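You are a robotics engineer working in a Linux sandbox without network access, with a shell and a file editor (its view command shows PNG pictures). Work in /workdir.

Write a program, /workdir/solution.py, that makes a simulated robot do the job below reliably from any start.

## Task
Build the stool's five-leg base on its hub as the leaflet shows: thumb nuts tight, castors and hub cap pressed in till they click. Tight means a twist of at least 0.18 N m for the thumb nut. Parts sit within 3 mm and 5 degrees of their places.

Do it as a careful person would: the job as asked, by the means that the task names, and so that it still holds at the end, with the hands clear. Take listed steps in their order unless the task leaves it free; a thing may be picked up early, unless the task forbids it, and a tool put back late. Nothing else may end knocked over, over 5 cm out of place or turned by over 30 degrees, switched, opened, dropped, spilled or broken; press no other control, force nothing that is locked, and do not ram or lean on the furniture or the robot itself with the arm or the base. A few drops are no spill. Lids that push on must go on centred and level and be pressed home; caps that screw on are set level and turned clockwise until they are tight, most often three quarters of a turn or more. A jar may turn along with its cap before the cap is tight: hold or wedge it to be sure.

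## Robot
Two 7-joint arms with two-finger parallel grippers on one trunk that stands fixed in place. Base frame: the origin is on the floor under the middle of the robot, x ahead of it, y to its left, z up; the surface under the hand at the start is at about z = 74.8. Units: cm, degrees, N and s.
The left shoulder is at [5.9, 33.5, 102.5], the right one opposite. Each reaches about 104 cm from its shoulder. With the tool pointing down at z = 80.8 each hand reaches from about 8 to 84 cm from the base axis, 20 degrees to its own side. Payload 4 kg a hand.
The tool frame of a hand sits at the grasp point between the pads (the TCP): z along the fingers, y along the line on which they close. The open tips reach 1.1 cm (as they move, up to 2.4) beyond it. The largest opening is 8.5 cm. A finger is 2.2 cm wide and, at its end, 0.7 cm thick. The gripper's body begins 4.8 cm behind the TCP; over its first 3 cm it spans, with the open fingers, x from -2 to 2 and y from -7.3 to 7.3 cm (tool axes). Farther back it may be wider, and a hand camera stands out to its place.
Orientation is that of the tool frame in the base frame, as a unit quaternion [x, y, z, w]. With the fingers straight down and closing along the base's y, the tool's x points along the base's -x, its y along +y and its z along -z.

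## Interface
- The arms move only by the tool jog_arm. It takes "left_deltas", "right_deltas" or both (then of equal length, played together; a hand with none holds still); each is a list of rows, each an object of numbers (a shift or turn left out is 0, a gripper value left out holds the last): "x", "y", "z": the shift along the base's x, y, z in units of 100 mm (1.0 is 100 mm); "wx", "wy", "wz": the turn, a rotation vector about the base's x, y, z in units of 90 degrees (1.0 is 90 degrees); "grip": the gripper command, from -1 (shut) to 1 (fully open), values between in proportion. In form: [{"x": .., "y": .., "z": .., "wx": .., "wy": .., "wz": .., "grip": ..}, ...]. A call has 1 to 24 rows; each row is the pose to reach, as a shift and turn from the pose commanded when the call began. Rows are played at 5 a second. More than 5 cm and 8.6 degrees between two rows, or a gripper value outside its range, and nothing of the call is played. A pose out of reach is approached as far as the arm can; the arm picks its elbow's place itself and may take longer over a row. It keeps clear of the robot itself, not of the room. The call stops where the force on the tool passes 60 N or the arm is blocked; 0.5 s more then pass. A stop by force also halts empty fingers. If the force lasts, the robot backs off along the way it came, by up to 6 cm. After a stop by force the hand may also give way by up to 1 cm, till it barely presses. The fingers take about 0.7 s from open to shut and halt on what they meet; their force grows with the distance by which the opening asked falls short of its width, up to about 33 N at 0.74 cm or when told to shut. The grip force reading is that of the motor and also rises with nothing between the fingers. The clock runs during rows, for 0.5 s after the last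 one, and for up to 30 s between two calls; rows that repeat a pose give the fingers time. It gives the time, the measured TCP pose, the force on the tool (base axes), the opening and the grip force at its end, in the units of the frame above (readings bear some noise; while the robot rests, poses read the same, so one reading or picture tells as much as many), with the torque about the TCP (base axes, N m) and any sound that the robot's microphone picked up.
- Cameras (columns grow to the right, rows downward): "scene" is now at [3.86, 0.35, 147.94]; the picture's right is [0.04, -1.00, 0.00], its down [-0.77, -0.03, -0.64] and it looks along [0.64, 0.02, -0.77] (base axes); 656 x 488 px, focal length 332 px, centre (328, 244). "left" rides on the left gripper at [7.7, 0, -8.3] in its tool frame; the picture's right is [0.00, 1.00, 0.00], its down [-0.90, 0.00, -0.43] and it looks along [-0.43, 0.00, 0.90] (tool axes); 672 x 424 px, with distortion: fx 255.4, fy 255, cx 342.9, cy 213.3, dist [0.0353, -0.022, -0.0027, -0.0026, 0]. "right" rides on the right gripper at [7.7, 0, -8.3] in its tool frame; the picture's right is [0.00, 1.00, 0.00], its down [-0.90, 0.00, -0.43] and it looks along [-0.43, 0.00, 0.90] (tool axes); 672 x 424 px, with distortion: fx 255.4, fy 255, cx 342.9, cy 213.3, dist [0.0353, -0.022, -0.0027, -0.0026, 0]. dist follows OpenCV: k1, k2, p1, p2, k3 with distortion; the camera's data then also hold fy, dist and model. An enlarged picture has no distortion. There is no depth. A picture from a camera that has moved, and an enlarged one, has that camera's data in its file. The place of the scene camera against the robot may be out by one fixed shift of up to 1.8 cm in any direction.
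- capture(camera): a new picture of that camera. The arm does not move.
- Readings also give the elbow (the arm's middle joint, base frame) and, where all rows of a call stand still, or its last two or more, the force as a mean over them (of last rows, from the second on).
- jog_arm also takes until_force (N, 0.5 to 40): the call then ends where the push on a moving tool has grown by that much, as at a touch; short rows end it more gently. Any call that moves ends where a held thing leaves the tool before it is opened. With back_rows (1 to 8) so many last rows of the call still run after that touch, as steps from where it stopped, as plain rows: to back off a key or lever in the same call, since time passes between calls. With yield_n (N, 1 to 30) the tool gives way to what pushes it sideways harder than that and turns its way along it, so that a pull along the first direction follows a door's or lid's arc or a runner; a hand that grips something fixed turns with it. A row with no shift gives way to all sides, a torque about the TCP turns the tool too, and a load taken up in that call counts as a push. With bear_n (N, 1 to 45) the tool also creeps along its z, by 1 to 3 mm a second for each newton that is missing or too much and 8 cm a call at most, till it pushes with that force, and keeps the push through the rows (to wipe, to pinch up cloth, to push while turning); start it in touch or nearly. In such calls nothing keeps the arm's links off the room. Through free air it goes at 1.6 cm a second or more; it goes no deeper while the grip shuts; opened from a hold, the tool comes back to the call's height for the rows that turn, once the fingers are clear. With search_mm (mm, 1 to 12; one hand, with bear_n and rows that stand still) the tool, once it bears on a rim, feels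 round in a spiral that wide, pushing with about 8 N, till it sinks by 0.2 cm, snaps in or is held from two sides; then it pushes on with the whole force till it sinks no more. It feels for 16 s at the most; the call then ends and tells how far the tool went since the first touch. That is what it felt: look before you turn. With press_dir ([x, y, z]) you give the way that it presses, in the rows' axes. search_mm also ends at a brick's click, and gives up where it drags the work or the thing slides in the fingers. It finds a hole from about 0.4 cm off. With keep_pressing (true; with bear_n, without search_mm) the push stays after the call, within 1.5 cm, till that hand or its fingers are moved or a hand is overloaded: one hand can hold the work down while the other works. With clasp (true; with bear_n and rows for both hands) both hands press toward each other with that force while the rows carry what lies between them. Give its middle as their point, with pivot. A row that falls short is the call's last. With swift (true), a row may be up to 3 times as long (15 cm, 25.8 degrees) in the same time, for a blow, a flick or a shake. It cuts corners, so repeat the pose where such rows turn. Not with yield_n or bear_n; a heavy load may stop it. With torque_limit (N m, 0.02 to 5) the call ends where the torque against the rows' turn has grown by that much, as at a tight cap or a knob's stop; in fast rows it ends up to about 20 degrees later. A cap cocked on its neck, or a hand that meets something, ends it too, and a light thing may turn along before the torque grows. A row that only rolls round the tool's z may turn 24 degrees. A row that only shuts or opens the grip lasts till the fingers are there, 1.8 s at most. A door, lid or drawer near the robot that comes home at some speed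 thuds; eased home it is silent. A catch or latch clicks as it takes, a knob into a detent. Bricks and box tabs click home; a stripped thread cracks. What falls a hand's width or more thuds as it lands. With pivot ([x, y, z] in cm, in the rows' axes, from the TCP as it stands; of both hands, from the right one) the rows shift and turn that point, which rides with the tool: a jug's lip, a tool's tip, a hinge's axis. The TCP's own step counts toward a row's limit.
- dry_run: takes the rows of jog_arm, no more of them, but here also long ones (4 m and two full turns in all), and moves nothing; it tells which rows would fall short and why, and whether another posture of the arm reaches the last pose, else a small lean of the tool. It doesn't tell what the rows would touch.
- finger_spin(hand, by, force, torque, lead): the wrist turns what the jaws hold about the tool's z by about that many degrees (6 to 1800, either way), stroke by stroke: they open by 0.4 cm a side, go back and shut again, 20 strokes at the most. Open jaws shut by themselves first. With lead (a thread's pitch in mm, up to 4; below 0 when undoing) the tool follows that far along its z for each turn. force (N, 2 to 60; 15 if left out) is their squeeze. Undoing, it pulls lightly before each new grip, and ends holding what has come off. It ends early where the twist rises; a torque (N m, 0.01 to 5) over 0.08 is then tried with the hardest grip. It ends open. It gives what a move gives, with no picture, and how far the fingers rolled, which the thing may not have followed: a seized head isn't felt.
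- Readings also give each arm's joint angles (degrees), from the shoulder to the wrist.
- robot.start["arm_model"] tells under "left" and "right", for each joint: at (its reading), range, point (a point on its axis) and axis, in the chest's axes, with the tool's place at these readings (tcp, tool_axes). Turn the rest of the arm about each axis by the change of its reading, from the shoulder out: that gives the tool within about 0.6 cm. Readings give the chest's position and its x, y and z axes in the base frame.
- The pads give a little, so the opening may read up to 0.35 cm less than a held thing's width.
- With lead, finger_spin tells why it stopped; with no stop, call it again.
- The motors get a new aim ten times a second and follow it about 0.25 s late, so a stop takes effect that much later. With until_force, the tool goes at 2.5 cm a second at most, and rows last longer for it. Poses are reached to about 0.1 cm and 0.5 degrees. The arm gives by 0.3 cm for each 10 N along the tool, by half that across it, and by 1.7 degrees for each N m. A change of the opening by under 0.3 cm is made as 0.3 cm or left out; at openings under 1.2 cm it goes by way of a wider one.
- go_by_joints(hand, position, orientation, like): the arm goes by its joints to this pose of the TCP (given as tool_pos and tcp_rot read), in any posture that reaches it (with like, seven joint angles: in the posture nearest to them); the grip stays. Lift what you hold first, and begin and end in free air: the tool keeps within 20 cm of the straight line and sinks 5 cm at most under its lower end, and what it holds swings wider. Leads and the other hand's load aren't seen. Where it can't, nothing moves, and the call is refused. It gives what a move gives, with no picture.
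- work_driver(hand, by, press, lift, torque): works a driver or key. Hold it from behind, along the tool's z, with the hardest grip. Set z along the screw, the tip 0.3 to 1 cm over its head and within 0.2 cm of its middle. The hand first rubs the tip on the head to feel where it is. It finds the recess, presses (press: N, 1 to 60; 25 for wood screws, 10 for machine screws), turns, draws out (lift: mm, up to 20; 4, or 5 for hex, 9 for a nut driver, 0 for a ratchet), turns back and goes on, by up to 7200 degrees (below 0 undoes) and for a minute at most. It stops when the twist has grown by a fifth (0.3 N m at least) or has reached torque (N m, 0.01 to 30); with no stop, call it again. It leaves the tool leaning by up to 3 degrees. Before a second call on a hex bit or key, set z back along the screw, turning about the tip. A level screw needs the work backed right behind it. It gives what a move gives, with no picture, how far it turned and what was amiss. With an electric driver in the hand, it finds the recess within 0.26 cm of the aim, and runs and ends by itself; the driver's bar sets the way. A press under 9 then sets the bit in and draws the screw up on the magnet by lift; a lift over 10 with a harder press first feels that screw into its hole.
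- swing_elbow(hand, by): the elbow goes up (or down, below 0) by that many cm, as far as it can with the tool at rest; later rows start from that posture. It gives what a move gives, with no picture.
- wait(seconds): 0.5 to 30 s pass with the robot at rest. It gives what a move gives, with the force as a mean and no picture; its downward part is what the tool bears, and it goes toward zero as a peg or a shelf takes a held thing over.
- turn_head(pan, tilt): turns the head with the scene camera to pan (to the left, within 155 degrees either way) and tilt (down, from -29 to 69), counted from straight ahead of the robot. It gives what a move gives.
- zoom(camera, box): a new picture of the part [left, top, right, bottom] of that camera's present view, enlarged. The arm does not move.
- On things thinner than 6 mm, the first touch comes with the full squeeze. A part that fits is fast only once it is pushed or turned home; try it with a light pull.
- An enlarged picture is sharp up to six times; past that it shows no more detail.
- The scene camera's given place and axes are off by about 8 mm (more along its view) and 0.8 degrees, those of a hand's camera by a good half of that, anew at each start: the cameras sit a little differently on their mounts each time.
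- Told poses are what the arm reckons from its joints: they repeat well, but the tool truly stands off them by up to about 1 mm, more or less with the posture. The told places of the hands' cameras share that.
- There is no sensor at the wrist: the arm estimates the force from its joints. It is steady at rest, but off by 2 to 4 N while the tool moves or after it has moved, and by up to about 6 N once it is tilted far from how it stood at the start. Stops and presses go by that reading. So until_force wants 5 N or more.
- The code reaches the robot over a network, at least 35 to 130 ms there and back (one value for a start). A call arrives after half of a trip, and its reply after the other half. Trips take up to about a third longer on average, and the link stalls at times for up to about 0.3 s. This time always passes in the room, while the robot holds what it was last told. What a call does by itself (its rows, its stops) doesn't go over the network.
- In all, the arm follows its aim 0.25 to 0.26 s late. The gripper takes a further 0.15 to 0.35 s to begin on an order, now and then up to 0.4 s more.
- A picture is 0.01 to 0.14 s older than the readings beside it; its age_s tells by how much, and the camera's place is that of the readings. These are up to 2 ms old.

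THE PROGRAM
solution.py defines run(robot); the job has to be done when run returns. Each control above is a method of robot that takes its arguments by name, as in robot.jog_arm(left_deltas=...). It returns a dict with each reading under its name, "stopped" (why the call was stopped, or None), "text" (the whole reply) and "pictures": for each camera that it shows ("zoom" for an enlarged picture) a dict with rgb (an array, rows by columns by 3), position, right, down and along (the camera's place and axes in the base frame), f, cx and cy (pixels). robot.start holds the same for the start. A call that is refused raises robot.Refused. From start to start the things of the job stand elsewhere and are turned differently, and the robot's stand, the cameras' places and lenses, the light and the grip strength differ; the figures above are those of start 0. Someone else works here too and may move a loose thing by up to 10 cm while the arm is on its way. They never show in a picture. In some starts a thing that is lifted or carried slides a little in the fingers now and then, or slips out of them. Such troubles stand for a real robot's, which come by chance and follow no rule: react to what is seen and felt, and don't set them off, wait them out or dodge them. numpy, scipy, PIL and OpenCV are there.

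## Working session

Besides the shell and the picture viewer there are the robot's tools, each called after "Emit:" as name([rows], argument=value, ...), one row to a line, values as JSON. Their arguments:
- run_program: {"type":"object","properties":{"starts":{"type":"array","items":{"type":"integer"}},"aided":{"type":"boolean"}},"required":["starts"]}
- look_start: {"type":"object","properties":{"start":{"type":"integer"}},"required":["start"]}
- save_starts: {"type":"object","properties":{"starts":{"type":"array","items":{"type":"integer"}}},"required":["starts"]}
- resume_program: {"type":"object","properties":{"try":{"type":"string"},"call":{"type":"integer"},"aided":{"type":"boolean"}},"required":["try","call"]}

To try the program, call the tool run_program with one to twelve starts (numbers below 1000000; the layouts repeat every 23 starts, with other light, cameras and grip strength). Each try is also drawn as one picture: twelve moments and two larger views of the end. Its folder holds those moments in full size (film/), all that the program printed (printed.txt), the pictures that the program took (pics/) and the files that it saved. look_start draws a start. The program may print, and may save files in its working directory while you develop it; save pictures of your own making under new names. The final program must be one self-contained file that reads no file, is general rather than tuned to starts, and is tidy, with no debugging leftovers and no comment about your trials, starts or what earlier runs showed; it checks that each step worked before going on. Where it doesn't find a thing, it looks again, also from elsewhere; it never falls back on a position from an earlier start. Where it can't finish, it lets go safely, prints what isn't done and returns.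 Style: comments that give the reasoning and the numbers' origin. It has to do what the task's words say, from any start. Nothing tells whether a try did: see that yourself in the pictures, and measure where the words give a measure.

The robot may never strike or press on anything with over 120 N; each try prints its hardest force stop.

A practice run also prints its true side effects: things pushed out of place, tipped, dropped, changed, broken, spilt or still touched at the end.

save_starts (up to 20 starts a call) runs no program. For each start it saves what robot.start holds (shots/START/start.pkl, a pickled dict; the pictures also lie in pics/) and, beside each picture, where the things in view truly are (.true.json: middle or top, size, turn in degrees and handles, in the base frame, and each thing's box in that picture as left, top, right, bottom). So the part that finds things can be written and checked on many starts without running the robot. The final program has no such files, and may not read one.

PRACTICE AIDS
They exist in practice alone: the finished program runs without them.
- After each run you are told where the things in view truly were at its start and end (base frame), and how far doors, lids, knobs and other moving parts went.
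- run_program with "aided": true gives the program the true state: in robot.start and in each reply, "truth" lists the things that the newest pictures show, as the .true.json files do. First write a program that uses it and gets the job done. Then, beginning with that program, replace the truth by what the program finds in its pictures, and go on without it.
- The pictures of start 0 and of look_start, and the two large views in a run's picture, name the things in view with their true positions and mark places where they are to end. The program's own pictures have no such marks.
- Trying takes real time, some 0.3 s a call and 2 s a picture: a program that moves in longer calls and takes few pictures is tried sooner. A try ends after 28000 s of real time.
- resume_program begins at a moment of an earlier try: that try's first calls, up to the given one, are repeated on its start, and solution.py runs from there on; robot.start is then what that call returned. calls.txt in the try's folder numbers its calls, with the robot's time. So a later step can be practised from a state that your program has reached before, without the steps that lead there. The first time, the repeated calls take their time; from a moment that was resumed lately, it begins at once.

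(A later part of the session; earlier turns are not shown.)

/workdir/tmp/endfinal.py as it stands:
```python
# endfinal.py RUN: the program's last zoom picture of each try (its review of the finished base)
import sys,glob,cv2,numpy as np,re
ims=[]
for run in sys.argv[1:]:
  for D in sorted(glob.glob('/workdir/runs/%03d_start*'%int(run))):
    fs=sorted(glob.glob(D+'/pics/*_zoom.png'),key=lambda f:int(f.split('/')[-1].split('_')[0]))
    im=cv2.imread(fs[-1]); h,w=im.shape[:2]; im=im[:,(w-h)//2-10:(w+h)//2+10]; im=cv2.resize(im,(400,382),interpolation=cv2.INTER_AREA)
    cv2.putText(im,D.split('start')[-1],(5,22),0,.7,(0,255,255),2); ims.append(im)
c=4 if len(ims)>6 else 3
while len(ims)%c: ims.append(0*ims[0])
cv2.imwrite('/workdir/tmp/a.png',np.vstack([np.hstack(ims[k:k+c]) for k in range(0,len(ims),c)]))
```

Emit:
run_program(starts=[231,232,233,234,235,236,237,238])

```text
start 231: the program ran to its end; ended at 2177 s after 785 calls; force stops 0; side effects: none; picture: runs/037_start231/film.png
truly, at the start (base frame, cm): stool leg middle [36.2, 25.6, 75.2], turned 51.0 degrees; stool leg middle [39.8, 10.2, 75.2], turned -160.0 degrees; stool leg middle [47.9, 27.2, 75.2], turned -77.0 degrees; stool leg middle [66.0, 8.0, 75.2], turned 106.0 degrees; stool leg middle [63.6, 24.9, 75.2], turned 17.0 degrees; clamp ring middle [44.9, -43.4, 76.2], turned -63.0 degrees; thumb nut middle [68.1, -47.1, 76.0], turned 22.0 degrees; stool castor middle [41.2, -3.2, 77.4], turned -58.0 degrees; thumb nut middle [43.9, -21.3, 75.2], turned 49.0 degrees; stool castor middle [69.7, -7.7, 77.0], turned 138.0 degrees; thumb nut middle [55.3, -59.3, 75.2], turned -46.0 degrees; stool castor middle [46.4, -14.8, 77.4], turned -165.0 degrees; thumb nut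 middle [58.9, -49.0, 76.0], turned 99.0 degrees; stool castor middle [56.2, 2.5, 77.4], turned -119.0 degrees; thumb nut middle [38.7, -26.9, 76.0], turned -121.0 degrees; stool castor middle [59.6, -8.8, 77.4], turned -153.0 degrees
truly, at the end (base frame, cm): stool leg middle [40.8, 1.3, 78.8], turned 144.0 degrees; stool leg middle [53.6, -16.4, 78.8], turned -72.0 degrees; stool leg middle [40.7, -12.2, 78.8], turned -144.0 degrees; stool leg middle [53.5, 5.5, 78.8], turned 72.0 degrees; stool leg middle [61.5, -5.5, 78.8], turned 0.0 degrees; clamp ring middle [50.0, -5.5, 80.6], turned -18.0 degrees; thumb nut middle [55.2, -5.5, 81.6], turned -37.0 degrees; stool castor middle [56.1, -24.1, 81.4], turned -72.0 degrees; thumb nut middle [51.6, -0.5, 81.6], turned -29.0 degrees; stool castor middle [56.0, 13.2, 81.4], turned 72.0 degrees; thumb nut middle [45.8, -2.4, 81.6], turned 173.0 degrees; stool castor middle [34.2, 6.0, 81.4], turned 144.0 degrees; thumb nut middle [45.8, -8.5, 81.6], turned -168.0 degrees; stool castor middle [34.2, -16.9, 81.4], turned -144.0 degrees; thumb nut middle [51.6, -10.4, 81.6], turned -149.0 degrees; stool castor middle [69.6, -5.4, 81.4], turned 0.0 degrees
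a part slipped out of the fingers
The base is built.

start 232: the program ran to its end; ended at 2253 s after 868 calls; force stops 0; side effects: none; picture: runs/037_start232/film.png
truly, at the start (base frame, cm): stool leg middle [31.6, 47.7, 75.2], turned 83.0 degrees; stool leg middle [34.0, 23.8, 75.2], turned -95.0 degrees; stool leg middle [45.4, 33.0, 75.2], turned -89.0 degrees; stool leg middle [51.7, 26.9, 75.2], turned -86.0 degrees; stool leg middle [68.1, 30.1, 75.2], turned 67.0 degrees; clamp ring middle [36.2, -38.0, 76.2], turned -70.0 degrees; thumb nut middle [34.8, -14.8, 75.2], turned 36.0 degrees; stool castor middle [41.0, -10.8, 77.4], turned -96.0 degrees; thumb nut middle [38.1, -19.8, 75.2], turned 109.0 degrees; stool castor middle [48.4, -12.1, 77.4], turned 79.0 degrees; thumb nut middle [58.4, -30.1, 76.0], turned 93.0 degrees; stool castor middle [63.8, -14.7, 76.2], turned 23.0 degrees; thumb nut middle [79.6, -39.8, 75.2], turned -77.0 degrees; stool castor middle [55.0, -20.8, 76.8], turned -122.0 degrees; thumb nut middle [73.3, -29.6, 75.2], turned 78.0 degrees; stool castor middle [55.9, -1.1, 77.4], turned -55.0 degrees
truly, at the end (base frame, cm): stool leg middle [35.8, -7.3, 78.8], turned -144.0 degrees; stool leg middle [35.7, 6.3, 78.8], turned 144.0 degrees; stool leg middle [56.5, -0.5, 78.8], turned 0.0 degrees; stool leg middle [48.6, 10.4, 78.8], turned 72.0 degrees; stool leg middle [48.6, -11.4, 78.8], turned -72.0 degrees; clamp ring middle [45.0, -0.4, 80.6], turned 126.0 degrees; thumb nut middle [46.6, 4.5, 81.6], turned -61.0 degrees; stool castor middle [29.2, -12.0, 81.4], turned -144.0 degrees; thumb nut middle [46.6, -5.4, 81.6], turned 161.0 degrees; stool castor middle [64.6, -0.5,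 81.4], turned 0.0 degrees; thumb nut middle [50.2, -0.5, 81.6], turned 58.0 degrees; stool castor middle [51.1, 18.1, 81.4], turned 72.0 degrees; thumb nut middle [40.8, 2.6, 81.6], turned 108.0 degrees; stool castor middle [51.2, -19.1, 81.4], turned -72.0 degrees; thumb nut middle [40.8, -3.5, 81.6], turned -21.0 degrees; stool castor middle [29.2, 11.0, 81.4], turned 144.0 degrees
The base is built.

start 233: the program ran to its end; ended at 2314 s after 803 calls; force stops 0; side effects: none; picture: runs/037_start233/film.png
truly, at the start (base frame, cm): stool leg middle [37.3, 27.8, 75.2], turned 92.0 degrees; stool leg middle [43.5, 33.4, 75.2], turned -86.0 degrees; stool leg middle [64.8, 46.7, 75.2], turned 104.0 degrees; stool leg middle [56.6, 28.9, 75.2], turned -35.0 degrees; stool leg middle [73.5, 34.0, 75.2], turned -90.0 degrees; clamp ring middle [42.2, -34.1, 76.2], turned -70.0 degrees; thumb nut middle [69.2, -30.1, 76.0], turned -108.0 degrees; stool castor middle [34.8, -15.6, 76.8], turned -127.0 degrees; thumb nut middle [68.4, -39.5, 76.0], turned 102.0 degrees; stool castor middle [41.5, 1.4, 77.4], turned -42.0 degrees; thumb nut middle [72.2, 3.6, 75.2], turned 101.0 degrees; stool castor middle [43.6, 10.8, 77.4], turned -78.0 degrees; thumb nut middle [81.1, -21.3, 75.2], turned -130.0 degrees; stool castor middle [65.1, -11.0, 76.2], turned -20.0 degrees; thumb nut middle [72.6, -16.4, 75.2], turned 81.0 degrees; stool castor middle [47.6, -9.8, 77.4], turned -124.0 degrees
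truly, at the end (base frame, cm): stool leg middle [40.7, 11.3, 78.8], turned 144.0 degrees; stool leg middle [61.5, 4.5, 78.8], turned 0.0 degrees; stool leg middle [53.6, -6.4, 78.8], turned -72.0 degrees; stool leg middle [53.6, 15.4, 78.8], turned 72.0 degrees; stool leg middle [40.8, -2.3, 78.8], turned -144.0 degrees; clamp ring middle [50.1, 4.5, 80.6], turned -162.0 degrees; thumb nut middle [55.2, 4.5, 81.6], turned -26.0 degrees; stool castor middle [34.2, -7.0, 81.4], turned -144.0 degrees; thumb nut middle [45.8, 1.5, 81.6], turned -170.0 degrees; stool castor middle [69.6, 4.5, 81.4], turned 1.0 degrees; thumb nut middle [51.6, -0.4, 81.6], turned 48.0 degrees; stool castor middle [56.1, -14.1, 81.4], turned -72.0 degrees; thumb nut middle [45.8, 7.6, 81.6], turned -50.0 degrees; stool castor middle [34.2, 16.0, 81.4], turned 144.0 degrees; thumb nut middle [51.6, 9.5, 81.6], turned 142.0 degrees; stool castor middle [56.1, 23.1, 81.4], turned 72.0 degrees
The base is built.

start 234: the program ran to its end; ended at 2301 s after 836 calls; force stops 0; side effects: none; picture: runs/037_start234/film.png
truly, at the start (base frame, cm): stool leg middle [40.5, 51.0, 75.2], turned 75.0 degrees; stool leg middle [45.3, 32.9, 75.2], turned -92.0 degrees; stool leg middle [56.0, 40.3, 75.2], turned 73.0 degrees; stool leg middle [67.1, 32.5, 75.2], turned -56.0 degrees; stool leg middle [76.5, 52.1, 75.2], turned -56.0 degrees; clamp ring middle [47.0, -25.3, 76.2], turned -93.0 degrees; thumb nut middle [87.5, -17.6, 75.2], turned 1.0 degrees; stool castor middle [72.7, -7.2, 76.2], turned 24.0 degrees; thumb nut middle [70.6, -30.5, 76.0], turned 173.0 degrees; stool castor middle [57.4, -0.8, 77.4], turned -112.0 degrees; thumb nut middle [53.4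, -9.9, 75.3], turned -32.0 degrees; stool castor middle [62.7, -24.3, 77.0], turned -60.0 degrees; thumb nut middle [68.9, -39.2, 75.2], turned 152.0 degrees; stool castor middle [44.5, -7.1, 76.2], turned -160.0 degrees; thumb nut middle [65.0, -30.3, 76.0], turned 177.0 degrees; stool castor middle [72.6, 18.4, 76.2], turned 39.0 degrees
truly, at the end (base frame, cm): stool leg middle [58.6, -1.4, 78.8], turned -72.0 degrees; stool leg middle [45.6, 16.3, 78.8], turned 144.0 degrees; stool leg middle [66.5, 9.5, 78.8], turned 0.0 degrees; stool leg middle [58.6, 20.4, 78.8], turned 72.0 degrees; stool leg middle [45.7, 2.8, 78.8], turned -144.0 degrees; clamp ring middle [55.1, 9.4, 80.6], turned 126.0 degrees; thumb nut middle [60.2, 9.5, 81.6], turned 131.0 degrees; stool castor middle [74.6, 9.5, 81.4], turned -1.0 degrees; thumb nut middle [50.8, 6.4, 81.6], turned -101.0 degrees; stool castor middle [61.0, -9.1, 81.4], turned -73.0 degrees; thumb nut middle [56.6, 14.4, 81.6], turned 39.0 degrees; stool castor middle [39.2, -2.0, 81.4], turned -144.0 degrees; thumb nut middle [50.8, 12.6, 81.6], turned -146.0 degrees; stool castor middle [39.1, 21.0, 81.4], turned 144.0 degrees; thumb nut middle [56.6, 4.6, 81.6], turned 34.0 degrees; stool castor middle [61.1, 28.1, 81.4], turned 72.0 degrees
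the left arm fell short of a pose
The base is built.

start 235: the program ran to its end; ended at 2303 s after 874 calls; force stops 0; side effects: none; picture: runs/037_start235/film.png
truly, at the start (base frame, cm): stool leg middle [46.9, 26.8, 75.2], turned -100.0 degrees; stool leg middle [53.5, 32.3, 75.2], turned -88.0 degrees; stool leg middle [61.6, 31.4, 75.2], turned -94.0 degrees; stool leg middle [67.6, 27.4, 75.2], turned -93.0 degrees; stool leg middle [87.5, 25.6, 75.2], turned -7.0 degrees; clamp ring middle [52.1, -39.1, 76.2], turned -69.0 degrees; thumb nut middle [67.0, -35.4, 76.0], turned 28.0 degrees; stool castor middle [44.8, -15.3, 76.5], turned 104.0 degrees; thumb nut middle [48.7, -22.0, 76.0], turned -167.0 degrees; stool castor middle [46.6, -3.5, 77.4], turned -180.0 degrees; thumb nut middle [66.2, -30.0, 76.0], turned 57.0 degrees; stool castor middle [58.9, -20.1, 76.2], turned -150.0 degrees; thumb nut middle [76.6, -16.5, 75.2], turned 117.0 degrees; stool castor middle [62.1, -8.8, 77.4], turned 68.0 degrees; thumb nut middle [68.4, -49.2, 75.2], turned -84.0 degrees; stool castor middle [82.1, -23.9, 76.2], turned 117.0 degrees
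truly, at the end (base frame, cm): stool leg middle [63.6, 10.4, 78.8], turned 72.0 degrees; stool leg middle [71.5, -0.5, 78.8], turned 0.0 degrees; stool leg middle [50.8, -7.2, 78.8], turned -144.0 degrees; stool leg middle [50.7, 6.3, 78.8], turned 144.0 degrees; stool leg middle [63.5, -11.5, 78.8], turned -72.0 degrees; clamp ring middle [60.0, -0.5, 80.6], turned -90.0 degrees; thumb nut middle [61.6, -5.4, 81.6], turned -169.0 degrees; stool castor middle [44.2, -11.9, 81.4], turned -144.0 degrees; thumb nut middle [55.8, -3.5, 81.6], turned 118.0 degrees; stool castor middle [66.1, 18.1, 81.4], turned 72.0 degrees; thumb nut middle [55.8, 2.6, 81.6], turned -125.0 degrees; stool castor middle [44.1, 11.0, 81.4], turned 145.0 degrees; thumb nut middle [65.2, -0.5, 81.6], turned 94.0 degrees; stool castor middle [66.0, -19.2, 81.4], turned -72.0 degrees; thumb nut middle [61.6, 4.5, 81.6], turned 16.0 degrees; stool castor middle [79.6, -0.5, 81.4], turned 0.0 degrees
The base is built.

start 236: the program ran to its end; ended at 2125 s after 750 calls; force stops 0; side effects: none; picture: runs/037_start236/film.png
truly, at the start (base frame, cm): stool leg middle [31.3, 25.7, 75.2], turned -91.0 degrees; stool leg middle [38.3, 31.8, 75.2], turned -77.0 degrees; stool leg middle [45.2, 34.6, 75.2], turned -93.0 degrees; stool leg middle [59.1, 32.3, 75.2], turned 102.0 degrees; stool leg middle [61.9, 13.6, 75.2], turned -105.0 degrees; clamp ring middle [36.9, -38.6, 76.2], turned -69.0 degrees; thumb nut middle [61.0, -18.1, 75.2], turned 68.0 degrees; stool castor middle [54.6, -11.5, 77.4], turned 76.0 degrees; thumb nut middle [67.4, -23.0, 75.2], turned -162.0 degrees; stool castor middle [29.1, -16.4, 76.2], turned -45.0 degrees; thumb nut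 middle [64.9, -9.4, 75.2], turned -79.0 degrees; stool castor middle [51.9, -49.7, 76.2], turned 155.0 degrees; thumb nut middle [80.1, -24.5, 75.2], turned 16.0 degrees; stool castor middle [43.4, -12.3, 77.4], turned 111.0 degrees; thumb nut middle [79.6, -31.4, 75.2], turned -123.0 degrees; stool castor middle [42.2, -20.2, 76.2], turned -134.0 degrees
truly, at the end (base frame, cm): stool leg middle [48.5, -11.4, 78.8], turned -72.0 degrees; stool leg middle [35.8, -7.2, 78.8], turned -144.0 degrees; stool leg middle [48.5, 10.4, 78.8], turned 72.0 degrees; stool leg middle [56.5, -0.5, 78.8], turned 0.0 degrees; stool leg middle [35.8, 6.2, 78.8], turned 144.0 degrees; clamp ring middle [45.1, -0.5, 80.6], turned 54.0 degrees; thumb nut middle [46.6, -5.4, 81.6], turned 110.0 degrees; stool castor middle [51.0, -19.1, 81.4], turned -72.0 degrees; thumb nut middle [40.8, -3.5, 81.6], turned -111.0 degrees; stool castor middle [64.6, -0.6, 81.4], turned -1.0 degrees; thumb nut middle [50.2, -0.5, 81.6], turned 4.0 degrees; stool castor middle [51.0, 18.1, 81.4], turned 72.0 degrees; thumb nut middle [40.8, 2.6, 81.6], turned 73.0 degrees; stool castor middle [29.2, 11.0, 81.4], turned 144.0 degrees; thumb nut middle [46.6, 4.5, 81.6], turned -5.0 degrees; stool castor middle [29.2, -12.0, 81.4], turned -144.0 degrees
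The base is built.

start 237: the program ran to its end; ended at 2458 s after 945 calls; force stops 0; side effects: none; picture: runs/037_start237/film.png
truly, at the start (base frame, cm): stool leg middle [44.6, 33.7, 75.2], turned 76.0 degrees; stool leg middle [51.7, 51.0, 75.2], turned -89.0 degrees; stool leg middle [57.0, 47.9, 75.2], turned -91.0 degrees; stool leg middle [65.7, 52.3, 75.2], turned -114.0 degrees; stool leg middle [78.4, 54.6, 75.2], turned -128.0 degrees; clamp ring middle [51.9, -21.2, 76.2], turned -72.0 degrees; thumb nut middle [66.7, -33.4, 75.2], turned 166.0 degrees; stool castor middle [69.8, 9.3, 77.4], turned -30.0 degrees; thumb nut middle [73.7, -36.3, 75.2], turned -157.0 degrees; stool castor middle [43.5, 14.2, 77.3], turned -136.0 degrees; thumb nut middle [45.0, -1.0, 75.2], turned -75.0 degrees; stool castor middle [75.5, -15.2, 77.0], turned 124.0 degrees; thumb nut middle [63.9, -27.2, 76.0], turned 123.0 degrees; stool castor middle [68.6, 23.9, 77.4], turned 167.0 degrees; thumb nut middle [71.6, -0.5, 75.2], turned -118.0 degrees; stool castor middle [79.4, -4.0, 76.4], turned 21.0 degrees
truly, at the end (base frame, cm): stool leg middle [50.7, 21.2, 78.8], turned 144.0 degrees; stool leg middle [63.5, 3.6, 78.8], turned -72.0 degrees; stool leg middle [50.7, 7.7, 78.8], turned -144.0 degrees; stool leg middle [63.6, 25.4, 78.8], turned 72.0 degrees; stool leg middle [71.5, 14.5, 78.8], turned 0.0 degrees; clamp ring middle [60.0, 14.5, 80.6], turned -18.0 degrees; thumb nut middle [61.6, 19.5, 81.6], turned -78.0 degrees; stool castor middle [44.2, 2.9, 81.4], turned -143.0 degrees; thumb nut middle [55.8, 17.6, 81.6], turned -26.0 degrees; stool castor middle [66.1, 33.1, 81.4], turned 72.0 degrees; thumb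 nut middle [55.8, 11.5, 81.6], turned -167.0 degrees; stool castor middle [66.0, -4.1, 81.4], turned -72.0 degrees; thumb nut middle [61.6, 9.6, 81.6], turned -103.0 degrees; stool castor middle [44.1, 25.9, 81.4], turned 146.0 degrees; thumb nut middle [65.2, 14.5, 81.6], turned -54.0 degrees; stool castor middle [79.6, 14.5, 81.4], turned 1.0 degrees
a part slipped out of the fingers
The base is built.

start 238: the program ran to its end; ended at 2455 s after 914 calls; force stops 0; side effects: none; picture: runs/037_start238/film.png
truly, at the start (base frame, cm): stool leg middle [37.2, 29.9, 75.2], turned -85.0 degrees; stool leg middle [44.1, 36.0, 75.2], turned -93.0 degrees; stool leg middle [55.0, 37.2, 75.2], turned -86.0 degrees; stool leg middle [62.6, 37.2, 75.2], turned -87.0 degrees; stool leg middle [64.4, 21.1, 75.2], turned 23.0 degrees; clamp ring middle [41.3, -35.2, 76.2], turned -65.0 degrees; thumb nut middle [43.5, -53.4, 75.2], turned -93.0 degrees; stool castor middle [49.2, -14.1, 77.4], turned -59.0 degrees; thumb nut middle [37.6, -16.7, 75.2], turned 84.0 degrees; stool castor middle [66.9, -12.4, 76.8], turned 57.0 degrees; thumb nut middle [62.8, -31.3, 76.0], turned -127.0 degrees; stool castor middle [41.2, -4.2, 77.4], turned 14.0 degrees; thumb nut middle [54.4, -50.0, 75.2], turned 100.0 degrees; stool castor middle [55.9, -30.6, 77.0], turned -176.0 degrees; thumb nut middle [73.0, -0.7, 75.2], turned 115.0 degrees; stool castor middle [61.6, 0.3, 77.4], turned -73.0 degrees
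truly, at the end (base frame, cm): stool leg middle [53.6, -11.4, 78.8], turned -72.0 degrees; stool leg middle [40.8, 6.2, 78.8], turned 144.0 degrees; stool leg middle [61.4, -0.5, 78.8], turned 0.0 degrees; stool leg middle [40.7, -7.2, 78.8], turned -144.0 degrees; stool leg middle [53.6, 10.3, 78.8], turned 72.0 degrees; clamp ring middle [50.1, -0.5, 80.6], turned -162.0 degrees; thumb nut middle [51.6, 4.5, 81.6], turned 29.0 degrees; stool castor middle [34.1, -12.0, 81.4], turned -144.0 degrees; thumb nut middle [45.8, 2.6, 81.6], turned 88.0 degrees; stool castor middle [69.5, -0.5, 81.4], turned 1.0 degrees; thumb nut middle [51.6, -5.4, 81.6], turned -103.0 degrees; stool castor middle [34.2, 10.9, 81.4], turned 144.0 degrees; thumb nut middle [45.8, -3.5, 81.6], turned 112.0 degrees; stool castor middle [56.1, 18.0, 81.4], turned 72.0 degrees; thumb nut middle [55.2, -0.5, 81.6], turned 72.0 degrees; stool castor middle [56.1, -19.2, 81.4], turned -72.0 degrees
a part slipped out of the fingers
The base is built.
```

```bash
cd /workdir; python tmp/endfinal.py 37; grep -H "" runs/037_start*/printed.txt | grep -v built
```

```text
runs/037_start231/printed.txt:a part slipped out of the fingers
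runs/037_start234/printed.txt:the left arm fell short of a pose
runs/037_start237/printed.txt:a part slipped out of the fingers
runs/037_start238/printed.txt:a part slipped out of the fingers
```

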